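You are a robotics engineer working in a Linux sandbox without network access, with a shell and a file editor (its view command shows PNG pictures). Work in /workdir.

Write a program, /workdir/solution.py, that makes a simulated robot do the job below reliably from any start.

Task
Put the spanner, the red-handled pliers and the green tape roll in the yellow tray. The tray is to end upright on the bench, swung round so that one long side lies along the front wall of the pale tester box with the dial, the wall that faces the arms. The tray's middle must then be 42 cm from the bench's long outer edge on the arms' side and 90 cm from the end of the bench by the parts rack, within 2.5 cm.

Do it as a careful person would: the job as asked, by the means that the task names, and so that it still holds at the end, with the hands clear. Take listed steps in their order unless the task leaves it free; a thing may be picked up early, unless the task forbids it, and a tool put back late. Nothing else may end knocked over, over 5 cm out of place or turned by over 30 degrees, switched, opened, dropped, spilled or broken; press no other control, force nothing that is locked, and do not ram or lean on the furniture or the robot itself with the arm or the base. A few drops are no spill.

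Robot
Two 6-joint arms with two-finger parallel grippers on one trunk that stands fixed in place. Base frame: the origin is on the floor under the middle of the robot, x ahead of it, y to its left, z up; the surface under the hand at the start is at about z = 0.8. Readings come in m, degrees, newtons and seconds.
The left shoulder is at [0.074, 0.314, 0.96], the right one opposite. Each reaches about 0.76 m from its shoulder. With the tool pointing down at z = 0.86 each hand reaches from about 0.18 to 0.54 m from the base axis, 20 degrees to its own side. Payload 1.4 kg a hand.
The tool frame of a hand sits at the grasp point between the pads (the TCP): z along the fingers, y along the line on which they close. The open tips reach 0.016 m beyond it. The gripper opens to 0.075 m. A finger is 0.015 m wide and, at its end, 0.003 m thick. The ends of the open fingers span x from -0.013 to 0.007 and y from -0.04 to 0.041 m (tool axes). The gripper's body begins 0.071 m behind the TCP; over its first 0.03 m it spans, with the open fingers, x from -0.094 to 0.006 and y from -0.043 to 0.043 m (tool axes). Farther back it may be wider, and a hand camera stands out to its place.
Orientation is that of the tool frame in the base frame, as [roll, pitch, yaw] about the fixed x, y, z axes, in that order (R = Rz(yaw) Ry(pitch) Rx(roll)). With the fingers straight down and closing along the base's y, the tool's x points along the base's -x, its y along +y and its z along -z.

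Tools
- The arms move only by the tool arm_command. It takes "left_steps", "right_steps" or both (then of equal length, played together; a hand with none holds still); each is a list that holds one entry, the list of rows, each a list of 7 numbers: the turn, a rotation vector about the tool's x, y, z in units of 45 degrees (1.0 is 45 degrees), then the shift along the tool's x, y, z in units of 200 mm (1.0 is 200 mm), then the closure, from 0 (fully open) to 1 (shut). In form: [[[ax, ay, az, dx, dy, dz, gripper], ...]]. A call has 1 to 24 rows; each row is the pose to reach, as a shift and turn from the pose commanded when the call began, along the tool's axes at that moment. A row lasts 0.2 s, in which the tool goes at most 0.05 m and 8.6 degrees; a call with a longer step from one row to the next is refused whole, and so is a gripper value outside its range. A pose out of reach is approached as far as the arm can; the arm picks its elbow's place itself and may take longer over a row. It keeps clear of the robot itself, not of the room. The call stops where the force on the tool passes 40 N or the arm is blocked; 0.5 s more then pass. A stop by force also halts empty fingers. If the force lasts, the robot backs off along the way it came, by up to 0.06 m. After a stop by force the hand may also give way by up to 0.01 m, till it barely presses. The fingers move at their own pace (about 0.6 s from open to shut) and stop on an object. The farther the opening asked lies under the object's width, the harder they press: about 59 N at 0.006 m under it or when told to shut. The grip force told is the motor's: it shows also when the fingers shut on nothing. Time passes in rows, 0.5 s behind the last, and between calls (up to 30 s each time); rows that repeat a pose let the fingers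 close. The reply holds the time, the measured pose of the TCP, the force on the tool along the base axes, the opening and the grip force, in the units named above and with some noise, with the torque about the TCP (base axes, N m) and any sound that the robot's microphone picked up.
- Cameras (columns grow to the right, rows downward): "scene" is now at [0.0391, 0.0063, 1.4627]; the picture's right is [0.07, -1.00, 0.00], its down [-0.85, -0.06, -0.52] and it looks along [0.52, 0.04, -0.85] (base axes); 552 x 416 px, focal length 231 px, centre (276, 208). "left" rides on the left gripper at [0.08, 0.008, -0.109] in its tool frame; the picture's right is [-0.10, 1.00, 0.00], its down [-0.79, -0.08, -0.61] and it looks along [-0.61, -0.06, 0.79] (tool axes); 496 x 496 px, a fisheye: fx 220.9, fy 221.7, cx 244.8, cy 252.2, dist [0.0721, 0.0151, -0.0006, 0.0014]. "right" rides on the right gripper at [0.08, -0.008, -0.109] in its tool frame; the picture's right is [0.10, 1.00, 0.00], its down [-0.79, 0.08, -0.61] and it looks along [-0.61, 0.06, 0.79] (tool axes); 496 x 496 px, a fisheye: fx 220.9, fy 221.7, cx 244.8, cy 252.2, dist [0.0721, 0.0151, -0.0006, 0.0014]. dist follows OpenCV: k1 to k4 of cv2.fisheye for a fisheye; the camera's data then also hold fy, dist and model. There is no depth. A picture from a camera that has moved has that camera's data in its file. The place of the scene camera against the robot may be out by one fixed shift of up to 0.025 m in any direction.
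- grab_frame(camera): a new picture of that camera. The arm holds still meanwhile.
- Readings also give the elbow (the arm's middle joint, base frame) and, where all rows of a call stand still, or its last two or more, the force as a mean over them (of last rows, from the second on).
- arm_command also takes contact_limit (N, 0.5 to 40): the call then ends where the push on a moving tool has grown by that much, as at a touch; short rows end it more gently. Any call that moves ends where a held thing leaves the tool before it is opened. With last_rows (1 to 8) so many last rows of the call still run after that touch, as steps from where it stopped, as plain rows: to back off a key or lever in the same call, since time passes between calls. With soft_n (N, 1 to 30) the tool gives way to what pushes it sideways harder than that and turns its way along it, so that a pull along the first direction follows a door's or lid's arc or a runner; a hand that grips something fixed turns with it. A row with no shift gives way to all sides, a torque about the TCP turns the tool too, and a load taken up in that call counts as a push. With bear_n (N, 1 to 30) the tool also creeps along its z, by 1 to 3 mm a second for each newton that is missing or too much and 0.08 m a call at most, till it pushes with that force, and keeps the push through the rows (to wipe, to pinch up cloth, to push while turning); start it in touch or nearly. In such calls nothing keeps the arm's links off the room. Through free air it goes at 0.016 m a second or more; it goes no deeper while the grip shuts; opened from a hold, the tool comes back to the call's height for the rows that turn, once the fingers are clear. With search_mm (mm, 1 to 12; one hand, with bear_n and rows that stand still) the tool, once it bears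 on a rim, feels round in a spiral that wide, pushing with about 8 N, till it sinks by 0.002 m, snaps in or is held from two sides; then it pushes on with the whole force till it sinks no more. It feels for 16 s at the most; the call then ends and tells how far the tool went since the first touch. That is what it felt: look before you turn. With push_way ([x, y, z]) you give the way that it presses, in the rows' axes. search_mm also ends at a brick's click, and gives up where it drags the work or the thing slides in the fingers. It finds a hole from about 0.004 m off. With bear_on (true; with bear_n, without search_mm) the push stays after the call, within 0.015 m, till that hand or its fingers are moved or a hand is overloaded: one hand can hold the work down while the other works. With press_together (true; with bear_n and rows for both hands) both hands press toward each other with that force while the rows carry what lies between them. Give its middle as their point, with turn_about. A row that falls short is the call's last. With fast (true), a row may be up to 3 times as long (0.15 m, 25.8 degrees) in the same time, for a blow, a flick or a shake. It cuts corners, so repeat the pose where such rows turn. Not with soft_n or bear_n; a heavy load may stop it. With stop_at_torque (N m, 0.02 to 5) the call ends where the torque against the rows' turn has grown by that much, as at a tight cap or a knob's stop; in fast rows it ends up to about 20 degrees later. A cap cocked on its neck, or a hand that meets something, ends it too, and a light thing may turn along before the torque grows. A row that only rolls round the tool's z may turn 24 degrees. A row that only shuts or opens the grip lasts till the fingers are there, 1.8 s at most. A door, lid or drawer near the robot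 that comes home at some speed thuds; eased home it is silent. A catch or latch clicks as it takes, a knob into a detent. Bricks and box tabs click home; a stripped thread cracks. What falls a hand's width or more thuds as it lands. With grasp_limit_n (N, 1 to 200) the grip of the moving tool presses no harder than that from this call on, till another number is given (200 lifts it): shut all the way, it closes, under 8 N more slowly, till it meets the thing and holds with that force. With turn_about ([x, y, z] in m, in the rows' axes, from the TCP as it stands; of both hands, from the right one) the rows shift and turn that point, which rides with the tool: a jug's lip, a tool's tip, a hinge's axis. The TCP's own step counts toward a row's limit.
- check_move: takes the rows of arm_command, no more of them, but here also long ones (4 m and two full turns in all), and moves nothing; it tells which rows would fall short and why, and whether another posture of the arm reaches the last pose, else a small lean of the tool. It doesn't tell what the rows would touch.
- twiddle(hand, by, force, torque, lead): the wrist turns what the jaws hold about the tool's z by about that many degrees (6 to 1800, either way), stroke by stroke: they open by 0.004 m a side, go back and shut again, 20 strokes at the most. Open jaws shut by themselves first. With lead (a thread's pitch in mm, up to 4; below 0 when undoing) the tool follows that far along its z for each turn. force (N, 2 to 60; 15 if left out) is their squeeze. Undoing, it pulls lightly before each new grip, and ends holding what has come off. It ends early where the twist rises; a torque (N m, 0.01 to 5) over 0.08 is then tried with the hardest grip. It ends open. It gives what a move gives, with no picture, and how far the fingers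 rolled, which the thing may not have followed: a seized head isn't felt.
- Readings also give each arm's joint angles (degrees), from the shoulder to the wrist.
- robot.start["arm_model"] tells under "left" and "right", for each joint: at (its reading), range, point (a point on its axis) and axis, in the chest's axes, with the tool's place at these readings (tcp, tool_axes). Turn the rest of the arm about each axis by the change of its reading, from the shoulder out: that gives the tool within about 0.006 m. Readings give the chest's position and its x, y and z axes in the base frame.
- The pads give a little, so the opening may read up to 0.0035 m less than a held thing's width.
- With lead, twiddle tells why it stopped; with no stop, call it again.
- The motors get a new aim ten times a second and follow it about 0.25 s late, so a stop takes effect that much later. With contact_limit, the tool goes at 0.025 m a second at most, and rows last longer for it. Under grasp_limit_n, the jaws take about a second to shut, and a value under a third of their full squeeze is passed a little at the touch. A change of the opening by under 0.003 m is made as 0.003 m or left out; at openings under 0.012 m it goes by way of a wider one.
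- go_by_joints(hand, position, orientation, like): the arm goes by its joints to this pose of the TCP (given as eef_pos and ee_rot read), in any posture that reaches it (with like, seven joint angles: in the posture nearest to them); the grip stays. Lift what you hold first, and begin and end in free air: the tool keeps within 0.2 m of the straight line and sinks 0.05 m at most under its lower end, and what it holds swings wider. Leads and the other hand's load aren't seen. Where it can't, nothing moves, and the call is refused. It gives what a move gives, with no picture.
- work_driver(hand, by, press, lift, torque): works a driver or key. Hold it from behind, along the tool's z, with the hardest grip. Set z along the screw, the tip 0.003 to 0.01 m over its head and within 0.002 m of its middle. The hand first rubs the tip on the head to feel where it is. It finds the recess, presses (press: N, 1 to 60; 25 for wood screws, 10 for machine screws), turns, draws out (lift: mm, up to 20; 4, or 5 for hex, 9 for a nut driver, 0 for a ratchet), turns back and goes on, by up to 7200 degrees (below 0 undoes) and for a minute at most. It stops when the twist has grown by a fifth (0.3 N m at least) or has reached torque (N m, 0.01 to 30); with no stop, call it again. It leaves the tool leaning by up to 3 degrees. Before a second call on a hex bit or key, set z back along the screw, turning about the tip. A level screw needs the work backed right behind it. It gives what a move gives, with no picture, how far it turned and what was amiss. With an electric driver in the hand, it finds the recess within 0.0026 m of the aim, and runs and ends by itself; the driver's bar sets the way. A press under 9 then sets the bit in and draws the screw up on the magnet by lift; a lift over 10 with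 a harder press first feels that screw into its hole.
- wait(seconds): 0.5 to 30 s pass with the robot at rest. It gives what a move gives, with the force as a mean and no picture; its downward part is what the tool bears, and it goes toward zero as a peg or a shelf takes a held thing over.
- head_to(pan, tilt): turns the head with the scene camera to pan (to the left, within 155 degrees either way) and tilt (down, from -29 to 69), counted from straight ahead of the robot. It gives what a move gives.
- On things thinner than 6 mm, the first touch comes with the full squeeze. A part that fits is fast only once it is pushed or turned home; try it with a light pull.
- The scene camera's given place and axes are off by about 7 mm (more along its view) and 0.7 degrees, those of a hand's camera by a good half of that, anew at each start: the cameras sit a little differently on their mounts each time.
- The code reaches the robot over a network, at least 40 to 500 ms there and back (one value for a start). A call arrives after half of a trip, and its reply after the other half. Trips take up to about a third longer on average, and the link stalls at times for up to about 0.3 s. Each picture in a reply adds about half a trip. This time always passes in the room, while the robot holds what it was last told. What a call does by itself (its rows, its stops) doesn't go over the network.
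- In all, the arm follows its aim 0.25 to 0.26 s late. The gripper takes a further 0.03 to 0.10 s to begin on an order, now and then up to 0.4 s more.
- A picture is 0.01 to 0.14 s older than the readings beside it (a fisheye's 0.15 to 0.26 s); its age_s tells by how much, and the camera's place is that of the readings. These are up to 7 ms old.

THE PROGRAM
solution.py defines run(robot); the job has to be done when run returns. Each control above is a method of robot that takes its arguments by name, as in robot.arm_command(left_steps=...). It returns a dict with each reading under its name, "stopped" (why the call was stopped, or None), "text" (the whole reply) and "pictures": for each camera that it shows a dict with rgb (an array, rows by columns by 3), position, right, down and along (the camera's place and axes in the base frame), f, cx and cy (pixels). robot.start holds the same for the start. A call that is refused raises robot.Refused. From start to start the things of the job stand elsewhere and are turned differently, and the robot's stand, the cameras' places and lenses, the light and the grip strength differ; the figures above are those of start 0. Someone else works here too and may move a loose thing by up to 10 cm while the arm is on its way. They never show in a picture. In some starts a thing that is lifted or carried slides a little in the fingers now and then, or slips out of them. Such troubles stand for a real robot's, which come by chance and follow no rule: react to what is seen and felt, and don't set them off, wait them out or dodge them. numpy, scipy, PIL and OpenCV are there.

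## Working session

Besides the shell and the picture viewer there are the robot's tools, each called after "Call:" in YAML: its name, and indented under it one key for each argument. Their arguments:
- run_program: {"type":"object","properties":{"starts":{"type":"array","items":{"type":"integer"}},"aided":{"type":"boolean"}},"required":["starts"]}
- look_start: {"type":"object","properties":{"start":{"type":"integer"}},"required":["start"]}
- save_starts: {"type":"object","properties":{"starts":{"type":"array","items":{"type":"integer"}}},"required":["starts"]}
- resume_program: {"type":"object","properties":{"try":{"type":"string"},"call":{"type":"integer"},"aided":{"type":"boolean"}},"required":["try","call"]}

Start 0 reads:
time_s: 0.0
left_eef_pos: [0.2794, 0.5744, 0.8992]
left_ee_rot: [179.4, 0.0, -179.6]
left_force: [-0.1, 0.1, -0.4]
left_torque: [0.02, 0.01, 0.04]
left_width: 0.0749
left_grip_force: 0.1
left_joint angles: [-46.0, 25.5, 0.0, 91.8, 62.3, 90.5, -45.6]
left_elbow: [0.153, 0.3961, 1.198]
right_eef_pos: [0.4981, -0.2976, 0.8833]
right_ee_rot: [179.7, 0.2, -179.6]
right_force: [1.0, -0.5, 0.0]
right_torque: [0.01, -0.01, 0.02]
right_width: 0.0749
right_grip_force: 0.0
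right_joint angles: [0.2, 52.4, 0.0, 50.9, 76.6, 89.7, -0.2]
right_elbow: [0.289, -0.299, 1.121]
chest position: [0.0002, -0.0001, 0.96]
chest axes: [[1.0, 0.0, 0.0], [0.0, 1.0, 0.0], [0.0, 0.0, 1.0]]
head pan, tilt: [4.3, 58.7]
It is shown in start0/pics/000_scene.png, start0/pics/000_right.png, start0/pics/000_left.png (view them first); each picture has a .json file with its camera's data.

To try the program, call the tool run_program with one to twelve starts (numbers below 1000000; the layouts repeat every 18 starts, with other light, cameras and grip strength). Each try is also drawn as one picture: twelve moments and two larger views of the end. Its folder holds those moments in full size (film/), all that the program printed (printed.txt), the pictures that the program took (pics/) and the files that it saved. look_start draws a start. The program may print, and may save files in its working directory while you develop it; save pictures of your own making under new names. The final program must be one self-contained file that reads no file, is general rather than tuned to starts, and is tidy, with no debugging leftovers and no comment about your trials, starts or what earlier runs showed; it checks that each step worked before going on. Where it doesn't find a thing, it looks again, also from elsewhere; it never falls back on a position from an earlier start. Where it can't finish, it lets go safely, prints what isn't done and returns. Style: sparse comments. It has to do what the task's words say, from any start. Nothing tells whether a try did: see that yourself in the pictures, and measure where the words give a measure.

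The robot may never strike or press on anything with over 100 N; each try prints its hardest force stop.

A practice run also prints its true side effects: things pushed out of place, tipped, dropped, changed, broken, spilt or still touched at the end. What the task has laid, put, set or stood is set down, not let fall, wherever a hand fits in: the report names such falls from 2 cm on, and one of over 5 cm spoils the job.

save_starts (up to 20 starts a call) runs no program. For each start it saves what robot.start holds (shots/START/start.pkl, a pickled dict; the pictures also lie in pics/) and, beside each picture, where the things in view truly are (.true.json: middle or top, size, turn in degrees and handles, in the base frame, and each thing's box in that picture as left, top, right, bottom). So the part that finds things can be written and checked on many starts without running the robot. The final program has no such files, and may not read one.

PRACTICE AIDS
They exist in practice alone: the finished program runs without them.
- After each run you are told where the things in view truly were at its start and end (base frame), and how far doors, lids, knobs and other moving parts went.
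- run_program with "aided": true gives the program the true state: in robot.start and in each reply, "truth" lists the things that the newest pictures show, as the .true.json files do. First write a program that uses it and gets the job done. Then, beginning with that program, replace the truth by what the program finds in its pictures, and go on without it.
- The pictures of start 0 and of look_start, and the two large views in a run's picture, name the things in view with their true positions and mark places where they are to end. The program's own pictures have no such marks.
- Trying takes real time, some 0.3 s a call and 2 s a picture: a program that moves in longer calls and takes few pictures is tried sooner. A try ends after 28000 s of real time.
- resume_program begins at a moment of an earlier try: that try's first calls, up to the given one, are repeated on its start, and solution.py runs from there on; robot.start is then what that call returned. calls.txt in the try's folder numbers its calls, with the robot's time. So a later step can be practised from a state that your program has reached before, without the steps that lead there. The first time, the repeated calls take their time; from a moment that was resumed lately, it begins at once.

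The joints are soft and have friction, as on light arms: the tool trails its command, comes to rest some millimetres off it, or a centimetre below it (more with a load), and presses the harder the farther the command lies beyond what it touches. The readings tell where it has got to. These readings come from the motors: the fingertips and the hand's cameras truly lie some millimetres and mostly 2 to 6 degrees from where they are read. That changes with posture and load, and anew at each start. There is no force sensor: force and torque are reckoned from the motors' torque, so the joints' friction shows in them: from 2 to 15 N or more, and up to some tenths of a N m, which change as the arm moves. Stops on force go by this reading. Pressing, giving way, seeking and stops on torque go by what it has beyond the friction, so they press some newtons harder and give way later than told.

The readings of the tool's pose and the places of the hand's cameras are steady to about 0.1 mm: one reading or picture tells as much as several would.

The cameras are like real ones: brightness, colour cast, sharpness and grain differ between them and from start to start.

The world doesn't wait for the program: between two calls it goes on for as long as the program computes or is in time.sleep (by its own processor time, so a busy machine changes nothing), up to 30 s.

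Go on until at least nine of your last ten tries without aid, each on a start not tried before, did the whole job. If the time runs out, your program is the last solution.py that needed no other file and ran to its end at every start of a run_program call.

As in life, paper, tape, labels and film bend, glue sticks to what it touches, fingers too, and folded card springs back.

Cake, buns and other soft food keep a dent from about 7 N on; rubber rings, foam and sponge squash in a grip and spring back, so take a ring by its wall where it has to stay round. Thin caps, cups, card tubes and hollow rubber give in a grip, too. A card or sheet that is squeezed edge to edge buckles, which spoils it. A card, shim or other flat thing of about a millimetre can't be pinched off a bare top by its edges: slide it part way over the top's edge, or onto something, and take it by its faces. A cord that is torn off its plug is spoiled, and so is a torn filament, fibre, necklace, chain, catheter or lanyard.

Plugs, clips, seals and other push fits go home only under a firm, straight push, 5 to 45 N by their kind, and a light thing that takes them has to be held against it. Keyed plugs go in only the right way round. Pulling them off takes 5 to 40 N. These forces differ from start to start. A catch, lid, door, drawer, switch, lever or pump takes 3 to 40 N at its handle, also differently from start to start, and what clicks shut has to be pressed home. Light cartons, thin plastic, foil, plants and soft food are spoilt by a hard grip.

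```bash
cd /workdir; ls -laR . | head -50; cat start0/pics/*.json; nproc; free -g; python3 -V; pip list 2>/dev/null
```

```text
.:
total 16
drwxr-xr-x  4 agent agent 4096 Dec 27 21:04 .
drwxr-xr-x 22 root  root  4096 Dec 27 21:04 ..
drwxr-xr-x  2 agent agent 4096 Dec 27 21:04 pics
drwxr-xr-x  3 agent agent 4096 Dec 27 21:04 start0

./pics:
total 8
drwxr-xr-x 2 agent agent 4096 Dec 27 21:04 .
drwxr-xr-x 4 agent agent 4096 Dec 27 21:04 ..

./start0:
total 12
drwxr-xr-x 3 agent agent 4096 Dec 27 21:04 .
drwxr-xr-x 4 agent agent 4096 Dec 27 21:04 ..
drwxr-xr-x 2 agent agent 4096 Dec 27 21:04 pics

./start0/pics:
total 960
drwxr-xr-x 2 agent agent   4096 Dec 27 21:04 .
drwxr-xr-x 3 agent agent   4096 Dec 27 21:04 ..
-rw-r--r-- 1 agent agent    273 Jan  1  1970 000_left.json
-rw-r--r-- 1 agent agent 324635 Jan  1  1970 000_left.png
-rw-r--r-- 1 agent agent    273 Jan  1  1970 000_right.json
-rw-r--r-- 1 agent agent 288498 Jan  1  1970 000_right.png
-rw-r--r-- 1 agent agent    198 Jan  1  1970 000_scene.json
-rw-r--r-- 1 agent agent 343660 Jan  1  1970 000_scene.png
{"position": [0.1992, 0.581, 1.0096], "right": [0.0923, 0.9957, 0.0108], "down": [0.7879, -0.0797, 0.6106], "along": [0.6088, -0.048, -0.7919], "f": 220.9, "cx": 244.8, "cy": 252.2, "fy": 221.7, "dist": [0.0721, 0.0151, -0.0006, 0.0014], "model": "fisheye", "age_s": 0.216}{"position": [0.4185, -0.306, 0.992], "right": [-0.1038, 0.9946, 0.0051], "down": [0.7845, 0.0787, 0.6152], "along": [0.6114, 0.0679, -0.7884], "f": 220.9, "cx": 244.8, "cy": 252.2, "fy": 221.7, "dist": [0.0721, 0.0151, -0.0006, 0.0014], "model": "fisheye", "age_s": 0.239}{"position": [0.0391, 0.0063, 1.4627], "right": [0.0748, -0.9972, 0.0], "down": [-0.8522, -0.0639, -0.5193], "along": [0.5178, 0.0388, -0.8546], "f": 230.7, "cx": 276.0, "cy": 208.0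, "age_s": 0.045}2
               total        used        free      shared  buff/cache   available
Mem:               3           0           3           0           0           3
Swap:              0           0           0
Python 3.13.15
```

View /workdir/start0/pics/000_scene.png

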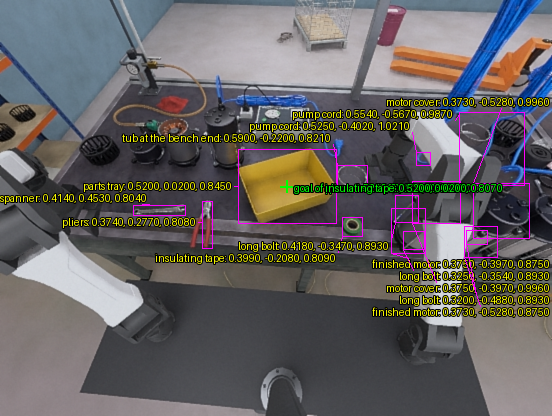

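View /workdir/start0/pics/000_right.png

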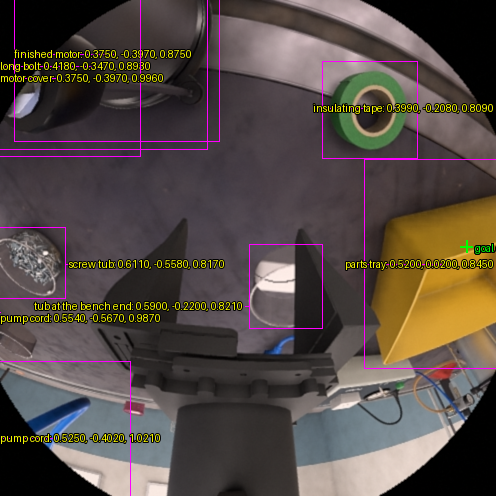

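View /workdir/start0/pics/000_left.png

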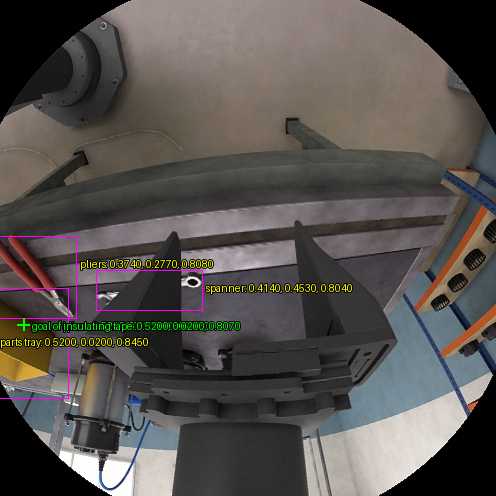

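Call:
save_starts:
  starts: [0,1,2,3,4,5,6,7,8,9,10,11,12,13,14,15,16,17]

```text
shots/0: start.pkl, pics/000_scene.true.json, pics/000_right.true.json, pics/000_left.true.json
shots/1: start.pkl, pics/000_scene.true.json, pics/000_right.true.json, pics/000_left.true.json
shots/2: start.pkl, pics/000_scene.true.json, pics/000_right.true.json, pics/000_left.true.json
start 3: the simulator could not run this start; take another
start 4: the simulator could not run this start; take another
start 5: the simulator could not run this start; take another
shots/6: start.pkl, pics/000_scene.true.json, pics/000_right.true.json, pics/000_left.true.json
start 7: the simulator could not run this start; take another
shots/8: start.pkl, pics/000_scene.true.json, pics/000_right.true.json, pics/000_left.true.json
shots/9: start.pkl, pics/000_scene.true.json, pics/000_right.true.json, pics/000_left.true.json
shots/10: start.pkl, pics/000_scene.true.json, pics/000_right.true.json, pics/000_left.true.json
start 11: the simulator could not run this start; take another
shots/12: start.pkl, pics/000_scene.true.json, pics/000_right.true.json, pics/000_left.true.json
shots/13: start.pkl, pics/000_scene.true.json, pics/000_right.true.json, pics/000_left.true.json
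shots/14: start.pkl, pics/000_scene.true.json, pics/000_right.true.json, pics/000_left.true.json
shots/15: start.pkl, pics/000_scene.true.json, pics/000_right.true.json, pics/000_left.true.json
shots/16: start.pkl, pics/000_scene.true.json, pics/000_right.true.json, pics/000_left.true.json
shots/17: start.pkl, pics/000_scene.true.json, pics/000_right.true.json, pics/000_left.true.json
```

Call:
look_start:
  start: 1

```text
time_s: 0.0
left_eef_pos: [0.2897, 0.5707, 0.8875]
left_ee_rot: [179.0, 0.0, -179.9]
left_force: [-0.3, 0.1, 1.0]
left_torque: [0.02, -0.01, 0.0]
left_width: 0.075
left_grip_force: 0.0
left_joint angles: [-44.4, 26.8, 0.0, 92.5, 59.9, 90.7, -44.3]
left_elbow: [0.159, 0.397, 1.1959]
right_eef_pos: [0.498, -0.299, 0.8863]
right_ee_rot: [179.6, 0.5, -179.8]
right_force: [2.5, -0.6, 0.9]
right_torque: [0.0, -0.01, 0.0]
right_width: 0.075
right_grip_force: 0.0
right_joint angles: [0.0, 51.9, 0.0, 50.9, 76.7, 89.6, -0.2]
right_elbow: [0.288, -0.2999, 1.123]
chest position: [-0.0001, 0.0, 0.96]
chest axes: [[1.0, 0.0, 0.0], [0.0, 1.0, 0.0], [0.0, 0.0, 1.0]]
head pan, tilt: [3.5, 60.9]
pictures: runs/002_start1/pics/000_scene.png, runs/002_start1/pics/000_right.png, runs/002_start1/pics/000_left.png
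```

```bash
cd /workdir; ls -R shots/0 runs; cat shots/0/pics/000_scene.true.json; echo; python3 -c "
import pickle
d=pickle.load(open('shots/0/start.pkl','rb'))
for k,v in d.items():
    if k=='pictures':
        for c,p in v.items(): print(c,{a:(b if a!='rgb' else b.shape) for a,b in p.items()})
    else: print(k,repr(v))
"; python3 -c "import cv2,scipy,numpy,PIL; print(cv2.__version__,scipy.__version__,numpy.__version__,PIL.__version__)"; python3 -c "import matplotlib" ; python3 -c "import torch"; python3 -c "import sklearn"
```

```text
runs:
002_start1

runs/002_start1:
pics

runs/002_start1/pics:
000_left.json
000_left.png
000_right.json
000_right.png
000_scene.json
000_scene.png

shots/0:
pics
start.pkl

shots/0/pics:
000_left.json
000_left.png
000_left.true.json
000_right.json
000_right.png
000_right.true.json
000_scene.json
000_scene.png
000_scene.true.json
{"time_s": 0.0, "things": [{"name": "spanner", "centre": [0.414, 0.453, 0.804], "size": [0.174, 0.03, 0.009], "yaw": -80.0, "tilt": 1, "foot_top_z": [0.798, 0.809], "handles": [[0.413, 0.452, 0.804]], "box": [133, 205, 185, 215]}, {"name": "parts tray", "centre": [0.52, 0.02, 0.845], "size": [0.28, 0.2, 0.09], "yaw": -65.0, "tilt": 0, "foot_top_z": [0.8, 0.89], "box": [238, 149, 336, 223]}, {"name": "pliers", "centre": [0.374, 0.277, 0.808], "size": [0.173, 0.04, 0.016], "yaw": 3.0, "tilt": 1, "foot_top_z": [0.798, 0.817], "handles": [[0.334, 0.283, 0.807]], "box": [202, 201, 212, 248]}, {"name": "insulating tape", "centre": [0.399, -0.208, 0.809], "size": [0.062, 0.062, 0.019], "yaw": -28.0, "tilt": 0, "foot_top_z": [0.8, 0.819], "box": [342, 217, 362, 236]}, {"name": "bench end", "top": [0.87, 0.27, 0.8], "size": [1.1, 0.6], "yaw": -90.0}, {"name": "long bolt", "centre": [0.418, -0.347, 0.893], "size": [0.009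, 0.009, 0.15], "yaw": -86.0, "tilt": 0, "foot_top_z": [0.818, 0.968], "box": [395, 195, 418, 222]}, {"name": "tub at the bench end", "centre": [0.59, -0.22, 0.821], "size": [0.104, 0.101, 0.043], "yaw": -90.0, "tilt": 0, "foot_top_z": [0.8, 0.843], "box": [337, 165, 367, 192]}, {"name": "finished motor", "centre": [0.375, -0.397, 0.875], "size": [0.113, 0.113, 0.15], "yaw": -86.0, "tilt": 0, "foot_top_z": [0.8, 0.95], "box": [391, 208, 425, 253]}, {"name": "pump cord", "centre": [0.525, -0.402, 1.021], "corners": [[0.64, -0.423, 1.041], [0.409, -0.395, 1.05], [0.409, -0.395, 1.05], [0.64, -0.423, 1.041]], "top_z": 1.077, "box": [416, 152, 430, 165]}, {"name": "long bolt", "centre": [0.325, -0.354, 0.893], "size": [0.009, 0.009, 0.15], "yaw": -86.0, "tilt": 0, "foot_top_z": [0.818, 0.968], "box": [403, 231, 424, 249]}, {"name": "motor cover", "centre": [0.375, -0.397, 0.996], "size": [0.113, 0.113, 0.108], "yaw": -86.0, "tilt": 0, "foot_top_z": [0.942, 1.05], "box": [412, 181, 460, 223]}, {"name": "long bolt", "centre": [0.32, -0.488, 0.893], "size": [0.009, 0.009, 0.15], "yaw": -82.0, "tilt": 0, "foot_top_z": [0.818, 0.968], "box": [466, 230, 487, 244]}, {"name": "finished motor", "centre": [0.373, -0.528, 0.875], "size": [0.113, 0.113, 0.15], "yaw": -82.0, "tilt": 0, "foot_top_z": [0.8, 0.95], "box": [464, 226, 497, 257]}, {"name": "motor cover", "centre": [0.373, -0.528, 0.996], "size": [0.113, 0.113, 0.108], "yaw": -82.0, "tilt": 0, "foot_top_z": [0.942, 1.05], "box": [473, 183, 529, 238]}, {"name": "screw tub", "centre": [0.611, -0.558, 0.817], "size": [0.094, 0.092, 0.035], "yaw": -90.0, "tilt": 0, "foot_top_z": [0.8, 0.835]}, {"name": "pump cord", "centre": [0.554, -0.567, 0.987], "corners": [[0.673, -0.608, 1.039], [0.407, -0.523, 1.05], [0.407, -0.523, 1.05], [0.673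, -0.608, 1.039]], "top_z": 1.094, "box": [459, 112, 524, 185]}]}
stopped None
text 'time_s: 0.0\nleft_eef_pos: [0.2794, 0.5744, 0.8992]\nleft_ee_rot: [179.4, 0.0, -179.6]\nleft_force: [-0.1, 0.1, -0.4]\nleft_torque: [0.02, 0.01, 0.04]\nleft_width: 0.0749\nleft_grip_force: 0.1\nleft_joint angles: [-46.0, 25.5, 0.0, 91.8, 62.3, 90.5, -45.6]\nleft_elbow: [0.153, 0.3961, 1.198]\nright_eef_pos: [0.4981, -0.2976, 0.8833]\nright_ee_rot: [179.7, 0.2, -179.6]\nright_force: [1.0, -0.5, 0.0]\nright_torque: [0.01, -0.01, 0.02]\nright_width: 0.0749\nright_grip_force: 0.0\nright_joint angles: [0.2, 52.4, 0.0, 50.9, 76.6, 89.7, -0.2]\nright_elbow: [0.289, -0.299, 1.121]\nchest position: [0.0002, -0.0001, 0.96]\nchest axes: [[1.0, 0.0, 0.0], [0.0, 1.0, 0.0], [0.0, 0.0, 1.0]]\nhead pan, tilt: [4.3, 58.7]'
time_s 0.0
left_eef_pos [0.2794, 0.5744, 0.8992]
left_ee_rot [179.4, 0.0, -179.6]
left_force [-0.1, 0.1, -0.4]
left_torque [0.02, 0.01, 0.04]
left_width 0.0749
left_grip_force 0.1
left_joint angles [-46.0, 25.5, 0.0, 91.8, 62.3, 90.5, -45.6]
left_elbow [0.153, 0.3961, 1.198]
right_eef_pos [0.4981, -0.2976, 0.8833]
right_ee_rot [179.7, 0.2, -179.6]
right_force [1.0, -0.5, 0.0]
right_torque [0.01, -0.01, 0.02]
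right_width 0.0749
right_grip_force 0.0
right_joint angles [0.2, 52.4, 0.0, 50.9, 76.6, 89.7, -0.2]
right_elbow [0.289, -0.299, 1.121]
chest position [0.0002, -0.0001, 0.96]
chest axes [[1.0, 0.0, 0.0], [0.0, 1.0, 0.0], [0.0, 0.0, 1.0]]
head pan, tilt [4.3, 58.7]
scene {'position': array([0.0391, 0.0063, 1.4627]), 'right': array([ 0.0748, -0.9972,  0.    ]), 'down': array([-0.8522, -0.0639, -0.5193]), 'along': array([ 0.5178,  0.0388, -0.8546]), 'f': 230.7, 'cx': 276.0, 'cy': 208.0, 'age_s': 0.045, 'rgb': (416, 552, 3)}
right {'position': array([ 0.4185, -0.306 ,  0.992 ]), 'right': array([-0.1038,  0.9946,  0.0051]), 'down': array([0.7845, 0.0787, 0.6152]), 'along': array([ 0.6114,  0.0679, -0.7884]), 'f': 220.9, 'cx': 244.8, 'cy': 252.2, 'fy': 221.7, 'dist': array([ 0.0721,  0.0151, -0.0006,  0.0014]), 'model': 'fisheye', 'age_s': 0.239, 'rgb': (496, 496, 3)}
left {'position': array([0.1992, 0.581 , 1.0096]), 'right': array([0.0923, 0.9957, 0.0108]), 'down': array([ 0.7879, -0.0797,  0.6106]), 'along': array([ 0.6088, -0.048 , -0.7919]), 'f': 220.9, 'cx': 244.8, 'cy': 252.2, 'fy': 221.7, 'dist': array([ 0.0721,  0.0151, -0.0006,  0.0014]), 'model': 'fisheye', 'age_s': 0.216, 'rgb': (496, 496, 3)}
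arm_model {'left': {'at': [-46.01, 25.46, 0.0, 91.78, 62.32, 90.48, -45.65], 'range': [[-148.0, 173.0], [-88.0, 118.0], [0.0, 0.0], [2.0, 175.0], [-88.0, 88.0], [2.0, 178.0], [-118.0, 118.0]], 'point': [[0.06, 0.3, -0.0409], [0.0739, 0.3144, 0.0], [0.0739, 0.3144, 0.0], [0.1527, 0.396, 0.2384], [0.3231, 0.5725, 0.1796], [0.3509, 0.6013, 0.1059], [0.3235, 0.5733, 0.0703]], 'axis': [[0.0, 0.0, -1.0], [-0.7194, 0.6946, 0.0], [0.0, 0.0, 0.0], [-0.7194, 0.6946, 0.0], [-0.7194, 0.6946, 0.0], [0.6946, 0.7194, 0.0076], [0.0007, -0.0112, 0.9999]], 'slides': [False, False, False, False, False, False, False], 'tcp': [0.2794, 0.5745, -0.0607], 'tool_axes': [[-1.0, -0.0063, 0.0006], [-0.0063, 0.9999, 0.0112], [-0.0007, 0.0112, -0.9999]]}, 'right': {'at': [0.24, 52.36, 0.0, 50.86, 76.59, 89.7, -0.2], 'range': [[-148.0, 173.0], [-88.0, 118.0], [0.0, 0.0], [2.0, 175.0], [-88.0, 88.0], [2.0, 178.0], [-118.0, 118.0]], 'point': [[0.06, -0.3, -0.0409], [0.08, -0.2999, 0.0], [0.08, -0.2999, 0.0], [0.289, -0.299, 0.1612], [0.5413, -0.298, 0.1636], [0.581, -0.2978, 0.0898], [0.5416, -0.2978, 0.0543]], 'axis': [[0.0, 0.0, 1.0], [-0.0042, 1.0, 0.0], [0.0, 0.0, 0.0], [-0.0042, 1.0, 0.0], [-0.0042, 1.0, 0.0], [-1.0, -0.0042, -0.0034], [0.0033, 0.0053, -1.0]], 'slides': [False, False, False, False, False, False, False], 'tcp': [0.4981, -0.2975, -0.0768], 'tool_axes': [[-1.0, -0.0076, -0.0034], [-0.0076, 1.0, 0.0052], [0.0033, 0.0053, -1.0]]}}
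4.12.0 1.16.1 2.3.5 12.3.0Traceback (most recent call last):
  File "<string>", line 1, in <module>
    import matplotlib
ModuleNotFoundError: No module named 'matplotlib'
Traceback (most recent call last):
  File "<string>", line 1, in <module>
    import torch
ModuleNotFoundError: No module named 'torch'
Traceback (most recent call last):
  File "<string>", line 1, in <module>
    import sklearn
ModuleNotFoundError: No module named 'sklearn'
```

View /workdir/runs/002_start1/pics/000_scene.png

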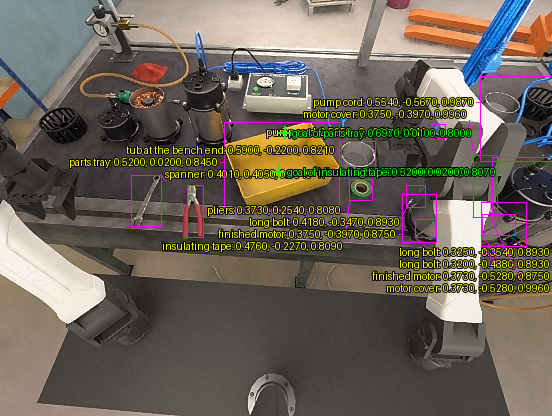

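```bash
cd /workdir; mkdir -p v; cat > util.py <<'E'
import pickle, json, cv2, numpy as np
def load(s): return pickle.load(open(f'/workdir/shots/{s}/start.pkl','rb'))
def truth(s,cam='scene'): return json.load(open(f'/workdir/shots/{s}/pics/000_{cam}.true.json'))['things']
def save(name,rgb,k=1):
    if k!=1: rgb=cv2.resize(rgb,None,fx=k,fy=k,interpolation=cv2.INTER_CUBIC)
    cv2.imwrite(name,rgb[...,::-1] if rgb.ndim==3 else rgb)
E
python3 -c "
from util import *
import os
for s in [0,1]:
    d=load(s); save(f'v/s{s}.png',d['pictures']['scene']['rgb'],3)
for s in sorted(map(int,os.listdir('shots'))):
    try: t=truth(s)
    except Exception as e: print(s,e); continue
    d=load(s)
    print(s, d['left_eef_pos'], d['right_eef_pos'], d['head pan, tilt'], d['pictures']['scene']['f'])
    for x in t:
        if x['name'] in ('spanner','parts tray','pliers','insulating tape','bench end','tub at the bench end'): print('   ',x['name'],x.get('centre',x.get('top')),x['size'],x['yaw'],x.get('handles'))
    print('   ',sorted(set(x['name'] for x in t)))
"
```

```text
0 [0.2794, 0.5744, 0.8992] [0.4981, -0.2976, 0.8833] [4.3, 58.7] 230.7
    spanner [0.414, 0.453, 0.804] [0.174, 0.03, 0.009] -80.0 [[0.413, 0.452, 0.804]]
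    parts tray [0.52, 0.02, 0.845] [0.28, 0.2, 0.09] -65.0 None
    pliers [0.374, 0.277, 0.808] [0.173, 0.04, 0.016] 3.0 [[0.334, 0.283, 0.807]]
    insulating tape [0.399, -0.208, 0.809] [0.062, 0.062, 0.019] -28.0 None
    bench end [0.87, 0.27, 0.8] [1.1, 0.6] -90.0 None
    tub at the bench end [0.59, -0.22, 0.821] [0.104, 0.101, 0.043] -90.0 None
    ['bench end', 'finished motor', 'insulating tape', 'long bolt', 'motor cover', 'parts tray', 'pliers', 'pump cord', 'screw tub', 'spanner', 'tub at the bench end']
1 [0.2897, 0.5707, 0.8875] [0.498, -0.299, 0.8863] [3.5, 60.9] 255.2
    spanner [0.401, 0.405, 0.804] [0.174, 0.03, 0.009] 175.0 [[0.4, 0.406, 0.804]]
    parts tray [0.52, 0.02, 0.845] [0.28, 0.2, 0.09] -65.0 None
    pliers [0.373, 0.254, 0.808] [0.173, 0.04, 0.016] 14.0 [[0.332, 0.251, 0.807]]
    insulating tape [0.476, -0.227, 0.809] [0.062, 0.062, 0.019] -149.0 None
    bench end [0.87, 0.27, 0.8] [1.1, 0.6] -90.0 None
    tub at the bench end [0.59, -0.22, 0.821] [0.104, 0.101, 0.043] -90.0 None
    ['bench end', 'finished motor', 'insulating tape', 'long bolt', 'motor cover', 'parts tray', 'pliers', 'pump cord', 'spanner', 'tub at the bench end']
2 [0.3932, 0.3031, 0.89] [0.3941, -0.2996, 0.8843] [12.7, 49.0] 234.7
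    spanner [0.43, 0.353, 0.804] [0.174, 0.03, 0.009] 143.0 [[0.43, 0.354, 0.804]]
    parts tray [0.47, -0.03, 0.845] [0.28, 0.2, 0.09] -65.0 None
    pliers [0.38, 0.201, 0.808] [0.173, 0.04, 0.016] -2.0 [[0.34, 0.211, 0.807]]
    insulating tape [0.407, -0.27, 0.809] [0.062, 0.062, 0.019] 43.0 None
    tub at the bench end [0.54, -0.27, 0.821] [0.104, 0.101, 0.043] -90.0 None
    ['finished motor', 'insulating tape', 'long bolt', 'motor cover', 'open motor', 'parts tray', 'pliers', 'pump cord', 'spanner', 'tub at the bench end', 'waiting motor']
6 [0.397, 0.3006, 0.8843] [0.3974, -0.2998, 0.8822] [4.8, 50.0] 218.5
    spanner [0.449, 0.426, 0.804] [0.174, 0.03, 0.009] -133.0 [[0.448, 0.426, 0.804]]
    parts tray [0.47, -0.03, 0.845] [0.28, 0.2, 0.09] -65.0 None
    pliers [0.351, 0.208, 0.808] [0.173, 0.04, 0.016] -179.0 [[0.391, 0.201, 0.807]]
    insulating tape [0.378, -0.3, 0.809] [0.062, 0.062, 0.019] 132.0 None
    bench end [0.82, 0.22, 0.8] [1.1, 0.6] -90.0 None
    tub at the bench end [0.54, -0.27, 0.821] [0.104, 0.101, 0.043] -90.0 None
    ['bench end', 'finished motor', 'insulating tape', 'long bolt', 'motor cover', 'open motor', 'parts tray', 'pliers', 'pump cord', 'spanner', 'tub at the bench end', 'waiting motor']
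8 [0.3963, 0.2999, 0.8932] [0.499, -0.2982, 0.8898] [10.0, 58.2] 257.4
    spanner [0.397, 0.447, 0.804] [0.174, 0.03, 0.009] 113.0 [[0.397, 0.448, 0.804]]
    parts tray [0.52, 0.02, 0.845] [0.28, 0.2, 0.09] -65.0 None
    pliers [0.432, 0.271, 0.808] [0.173, 0.04, 0.016] 148.0 [[0.463, 0.243, 0.807]]
    insulating tape [0.342, -0.265, 0.809] [0.062, 0.062, 0.019] -101.0 None
    bench end [0.87, 0.27, 0.8] [1.1, 0.6] -90.0 None
    tub at the bench end [0.59, -0.22, 0.821] [0.104, 0.101, 0.043] -90.0 None
    ['bench end', 'finished motor', 'insulating tape', 'long bolt', 'motor cover', 'parts tray', 'pliers', 'pump cord', 'spanner', 'tub at the bench end', 'waiting motor']
9 [0.394, 0.2997, 0.8936] [0.3988, -0.2995, 0.8838] [-3.1, 56.9] 218.6
    spanner [0.348, 0.372, 0.804] [0.174, 0.03, 0.009] 17.0 [[0.349, 0.372, 0.804]]
    parts tray [0.47, -0.03, 0.845] [0.28, 0.2, 0.09] -65.0 None
    pliers [0.383, 0.214, 0.808] [0.173, 0.04, 0.016] -176.0 [[0.423, 0.209, 0.807]]
    insulating tape [0.29, -0.288, 0.809] [0.062, 0.062, 0.019] 82.0 None
    bench end [0.82, 0.22, 0.8] [1.1, 0.6] -90.0 None
    tub at the bench end [0.54, -0.27, 0.821] [0.104, 0.101, 0.043] -90.0 None
    ['bench end', 'finished motor', 'insulating tape', 'long bolt', 'motor cover', 'open motor', 'parts tray', 'pliers', 'pump cord', 'spanner', 'tub at the bench end', 'waiting motor']
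10 [0.3971, 0.2998, 0.8886] [0.3894, -0.2194, 0.8873] [8.0, 53.3] 263.5
    spanner [0.425, 0.447, 0.804] [0.174, 0.03, 0.009] -52.0 [[0.425, 0.446, 0.804]]
    parts tray [0.52, 0.07, 0.845] [0.28, 0.2, 0.09] -65.0 None
    pliers [0.425, 0.321, 0.808] [0.173, 0.04, 0.016] -8.0 [[0.386, 0.334, 0.807]]
    insulating tape [0.375, -0.197, 0.809] [0.062, 0.062, 0.019] -25.0 None
    bench end [0.87, 0.32, 0.8] [1.1, 0.6] -90.0 None
    tub at the bench end [0.59, -0.17, 0.821] [0.104, 0.101, 0.043] -90.0 None
    ['bench end', 'finished motor', 'insulating tape', 'long bolt', 'motor cover', 'parts tray', 'pliers', 'pump cord', 'spanner', 'tub at the bench end']
12 [0.3939, 0.3006, 0.8884] [0.3982, -0.3026, 0.8842] [6.9, 58.1] 230.3
    spanner [0.335, 0.332, 0.804] [0.174, 0.03, 0.009] 2.0 [[0.336, 0.331, 0.804]]
    parts tray [0.47, -0.03, 0.845] [0.28, 0.2, 0.09] -65.0 None
    pliers [0.421, 0.244, 0.808] [0.173, 0.04, 0.016] -5.0 [[0.382, 0.255, 0.807]]
    insulating tape [0.408, -0.266, 0.809] [0.062, 0.062, 0.019] 177.0 None
    bench end [0.82, 0.22, 0.8] [1.1, 0.6] -90.0 None
    tub at the bench end [0.54, -0.27, 0.821] [0.104, 0.101, 0.043] -90.0 None
    ['bench end', 'finished motor', 'insulating tape', 'long bolt', 'motor cover', 'open motor', 'parts tray', 'pliers', 'pump cord', 'spanner', 'tub at the bench end', 'waiting motor']
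13 [0.3981, 0.3034, 0.8856] [0.3981, -0.2998, 0.8843] [4.4, 47.4] 244.6
    spanner [0.406, 0.373, 0.804] [0.174, 0.03, 0.009] -173.0 [[0.405, 0.374, 0.804]]
    parts tray [0.47, -0.03, 0.845] [0.28, 0.2, 0.09] -65.0 None
    pliers [0.478, 0.241, 0.808] [0.173, 0.04, 0.016] 86.0 [[0.467, 0.202, 0.807]]
    insulating tape [0.376, -0.323, 0.809] [0.062, 0.062, 0.019] -26.0 None
    bench end [0.82, 0.22, 0.8] [1.1, 0.6] -90.0 None
    tub at the bench end [0.54, -0.27, 0.821] [0.104, 0.101, 0.043] -90.0 None
    ['bench end', 'finished motor', 'insulating tape', 'long bolt', 'motor cover', 'open motor', 'parts tray', 'pliers', 'pump cord', 'spanner', 'tub at the bench end', 'waiting motor']
14 [0.3975, 0.303, 0.8853] [0.3973, -0.2994, 0.8846] [4.1, 61.3] 260.1
    spanner [0.358, 0.392, 0.804] [0.174, 0.03, 0.009] -89.0 [[0.357, 0.391, 0.804]]
    parts tray [0.47, -0.03, 0.845] [0.28, 0.2, 0.09] -65.0 None
    pliers [0.39, 0.217, 0.808] [0.173, 0.04, 0.016] 174.0 [[0.429, 0.205, 0.807]]
    insulating tape [0.422, -0.291, 0.809] [0.062, 0.062, 0.019] -38.0 None
    tub at the bench end [0.54, -0.27, 0.821] [0.104, 0.101, 0.043] -90.0 None
    ['finished motor', 'insulating tape', 'long bolt', 'motor cover', 'open motor', 'parts tray', 'pliers', 'pump cord', 'spanner', 'tub at the bench end', 'waiting motor']
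15 [0.3977, 0.3006, 0.8841] [0.496, -0.3002, 0.8837] [10.8, 60.6] 274.0
    spanner [0.389, 0.394, 0.804] [0.174, 0.03, 0.009] -7.0 [[0.39, 0.393, 0.804]]
    parts tray [0.52, 0.02, 0.845] [0.28, 0.2, 0.09] -65.0 None
    pliers [0.506, 0.307, 0.808] [0.173, 0.04, 0.016] -1.0 [[0.466, 0.316, 0.807]]
    insulating tape [0.396, -0.28, 0.809] [0.062, 0.062, 0.019] 57.0 None
    bench end [0.87, 0.27, 0.8] [1.1, 0.6] -90.0 None
    tub at the bench end [0.59, -0.22, 0.821] [0.104, 0.101, 0.043] -90.0 None
    ['bench end', 'finished motor', 'insulating tape', 'long bolt', 'motor cover', 'parts tray', 'pliers', 'pump cord', 'spanner', 'tub at the bench end']
16 [0.394, 0.2994, 0.8895] [0.4974, -0.2984, 0.8844] [11.9, 54.9] 251.5
    spanner [0.349, 0.384, 0.804] [0.174, 0.03, 0.009] 12.0 [[0.35, 0.384, 0.804]]
    parts tray [0.47, 0.07, 0.845] [0.28, 0.2, 0.09] -65.0 None
    pliers [0.457, 0.283, 0.808] [0.173, 0.04, 0.016] 177.0 [[0.496, 0.273, 0.807]]
    insulating tape [0.314, -0.157, 0.809] [0.062, 0.062, 0.019] 125.0 None
    bench end [0.82, 0.32, 0.8] [1.1, 0.6] -90.0 None
    tub at the bench end [0.54, -0.17, 0.821] [0.104, 0.101, 0.043] -90.0 None
    ['bench end', 'finished motor', 'insulating tape', 'long bolt', 'motor cover', 'parts tray', 'pliers', 'pump cord', 'spanner', 'tub at the bench end']
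17 [0.398, 0.3007, 0.8851] [0.3975, -0.2975, 0.8843] [13.8, 55.9] 253.4
    spanner [0.358, 0.375, 0.804] [0.174, 0.03, 0.009] -139.0 [[0.357, 0.375, 0.804]]
    parts tray [0.47, -0.03, 0.845] [0.28, 0.2, 0.09] -65.0 None
    pliers [0.431, 0.191, 0.808] [0.173, 0.04, 0.016] -179.0 [[0.471, 0.183, 0.807]]
    insulating tape [0.431, -0.288, 0.809] [0.062, 0.062, 0.019] 169.0 None
    bench end [0.82, 0.22, 0.8] [1.1, 0.6] -90.0 None
    tub at the bench end [0.54, -0.27, 0.821] [0.104, 0.101, 0.043] -90.0 None
    ['bench end', 'finished motor', 'insulating tape', 'long bolt', 'motor cover', 'open motor', 'parts tray', 'pliers', 'pump cord', 'spanner', 'tub at the bench end', 'waiting motor']
```

View /workdir/v/s0.png

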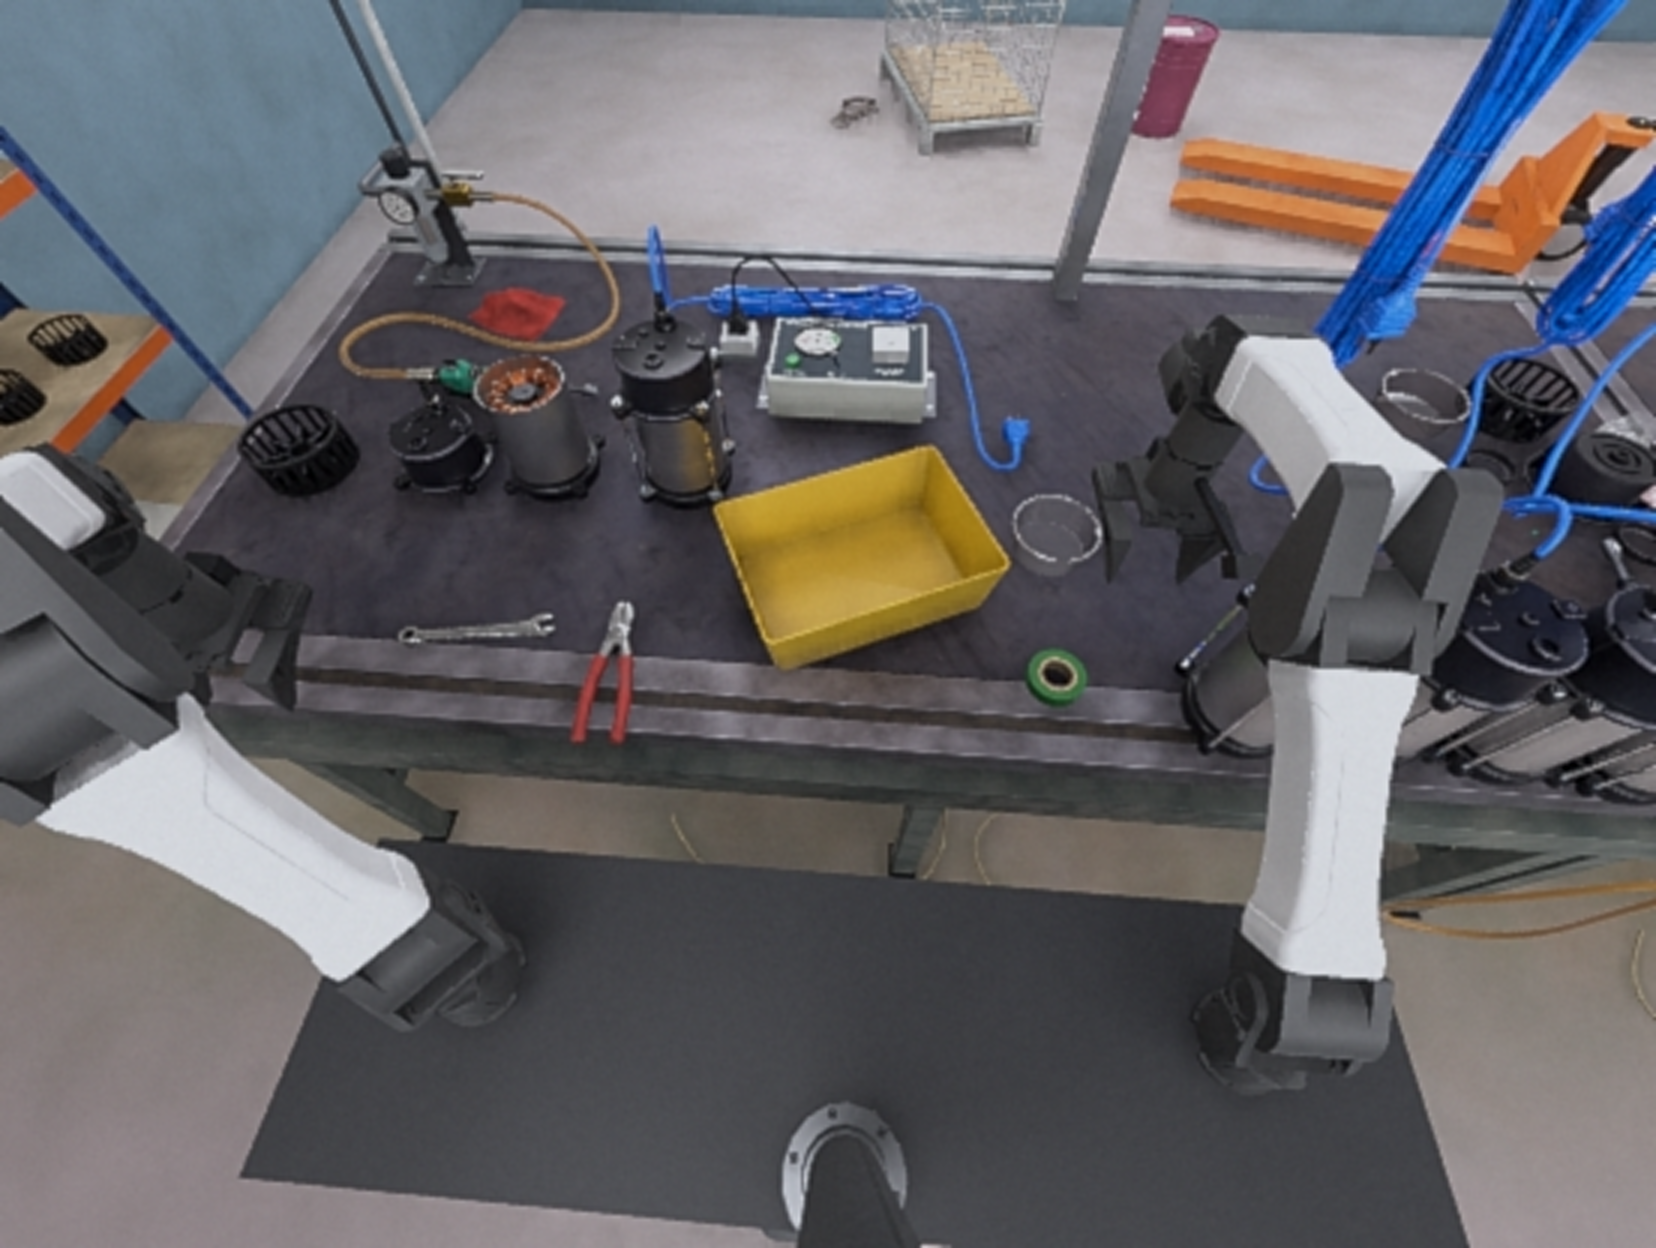

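View /workdir/v/s1.png

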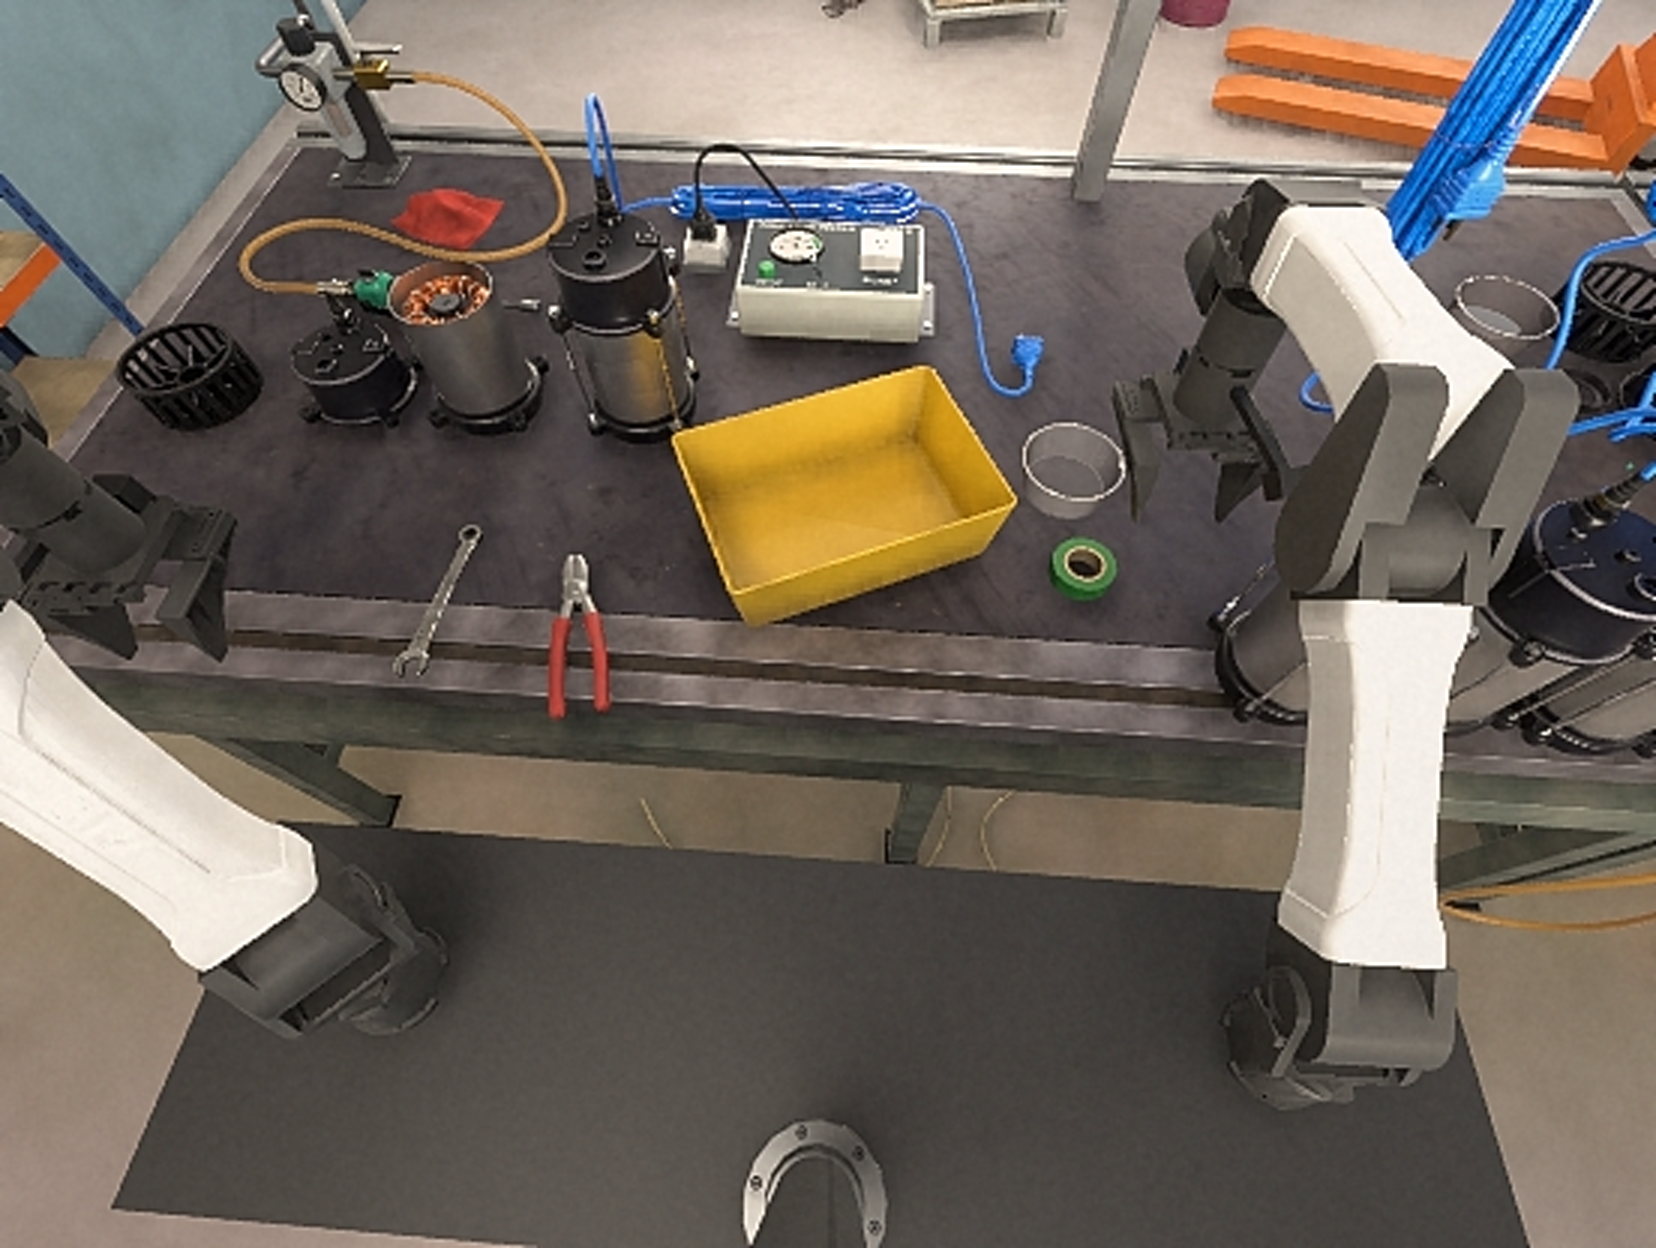

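```bash
cd /workdir; cat >> util.py <<'E'
def project(p,P):
    P=np.asarray(P,float); d=P-np.asarray(p['position'])
    x,y,z=d@np.asarray(p['right']),d@np.asarray(p['down']),d@np.asarray(p['along'])
    if p.get('model')=='fisheye':
        r=np.hypot(x,y); th=np.arctan2(r,z); k=p['dist']
        td=th*(1+k[0]*th**2+k[1]*th**4+k[2]*th**6+k[3]*th**8)
        s=td/np.maximum(r,1e-9)
        return np.stack([p['cx']+p['f']*x*s,p['cy']+p['fy']*y*s],-1)
    z=np.maximum(z,1e-6)
    return np.stack([p['cx']+p['f']*x/z,p['cy']+p['f']*y/z],-1)
def top(p,x0,x1,y0,y1,z,res):
    xs=np.arange(x1,x0,-res); ys=np.arange(y1,y0,-res)
    X,Y=np.meshgrid(xs,ys,indexing='ij')
    uv=project(p,np.stack([X,Y,np.full_like(X,z)],-1)).astype(np.float32)
    return cv2.remap(p['rgb'],uv[...,0]-0.5,uv[...,1]-0.5,cv2.INTER_CUBIC)
def grid(im,x0,x1,y0,y1,res,step=0.1):
    im=im.copy()
    for x in np.arange(np.ceil(x0/step)*step,x1,step):
        r=int(round((x1-x)/res)); cv2.line(im,(0,r),(im.shape[1],r),(0,255,255),1); cv2.putText(im,f'{x:.2f}',(2,r-2),0,0.45,(255,255,0),1)
    for y in np.arange(np.ceil(y0/step)*step,y1,step):
        c=int(round((y1-y)/res)); cv2.line(im,(c,0),(c,im.shape[0]),(0,255,255),1); cv2.putText(im,f'{y:.2f}',(c+2,12),0,0.45,(255,255,0),1)
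    return im
E
python3 -c "
from util import *
d=load(1); b=(0.15,1.25,-0.7,1.05)
save('v/t1.png',grid(top(d['pictures']['scene'],*b,0.8,0.001),*b,0.001))
im=cv2.imread('runs/002_start1/pics/000_scene.png'); cv2.imwrite('v/lab.png',cv2.resize(im[100:200,220:552],None,fx=5,fy=5,interpolation=cv2.INTER_CUBIC))
"
```

```text
(no output)
```

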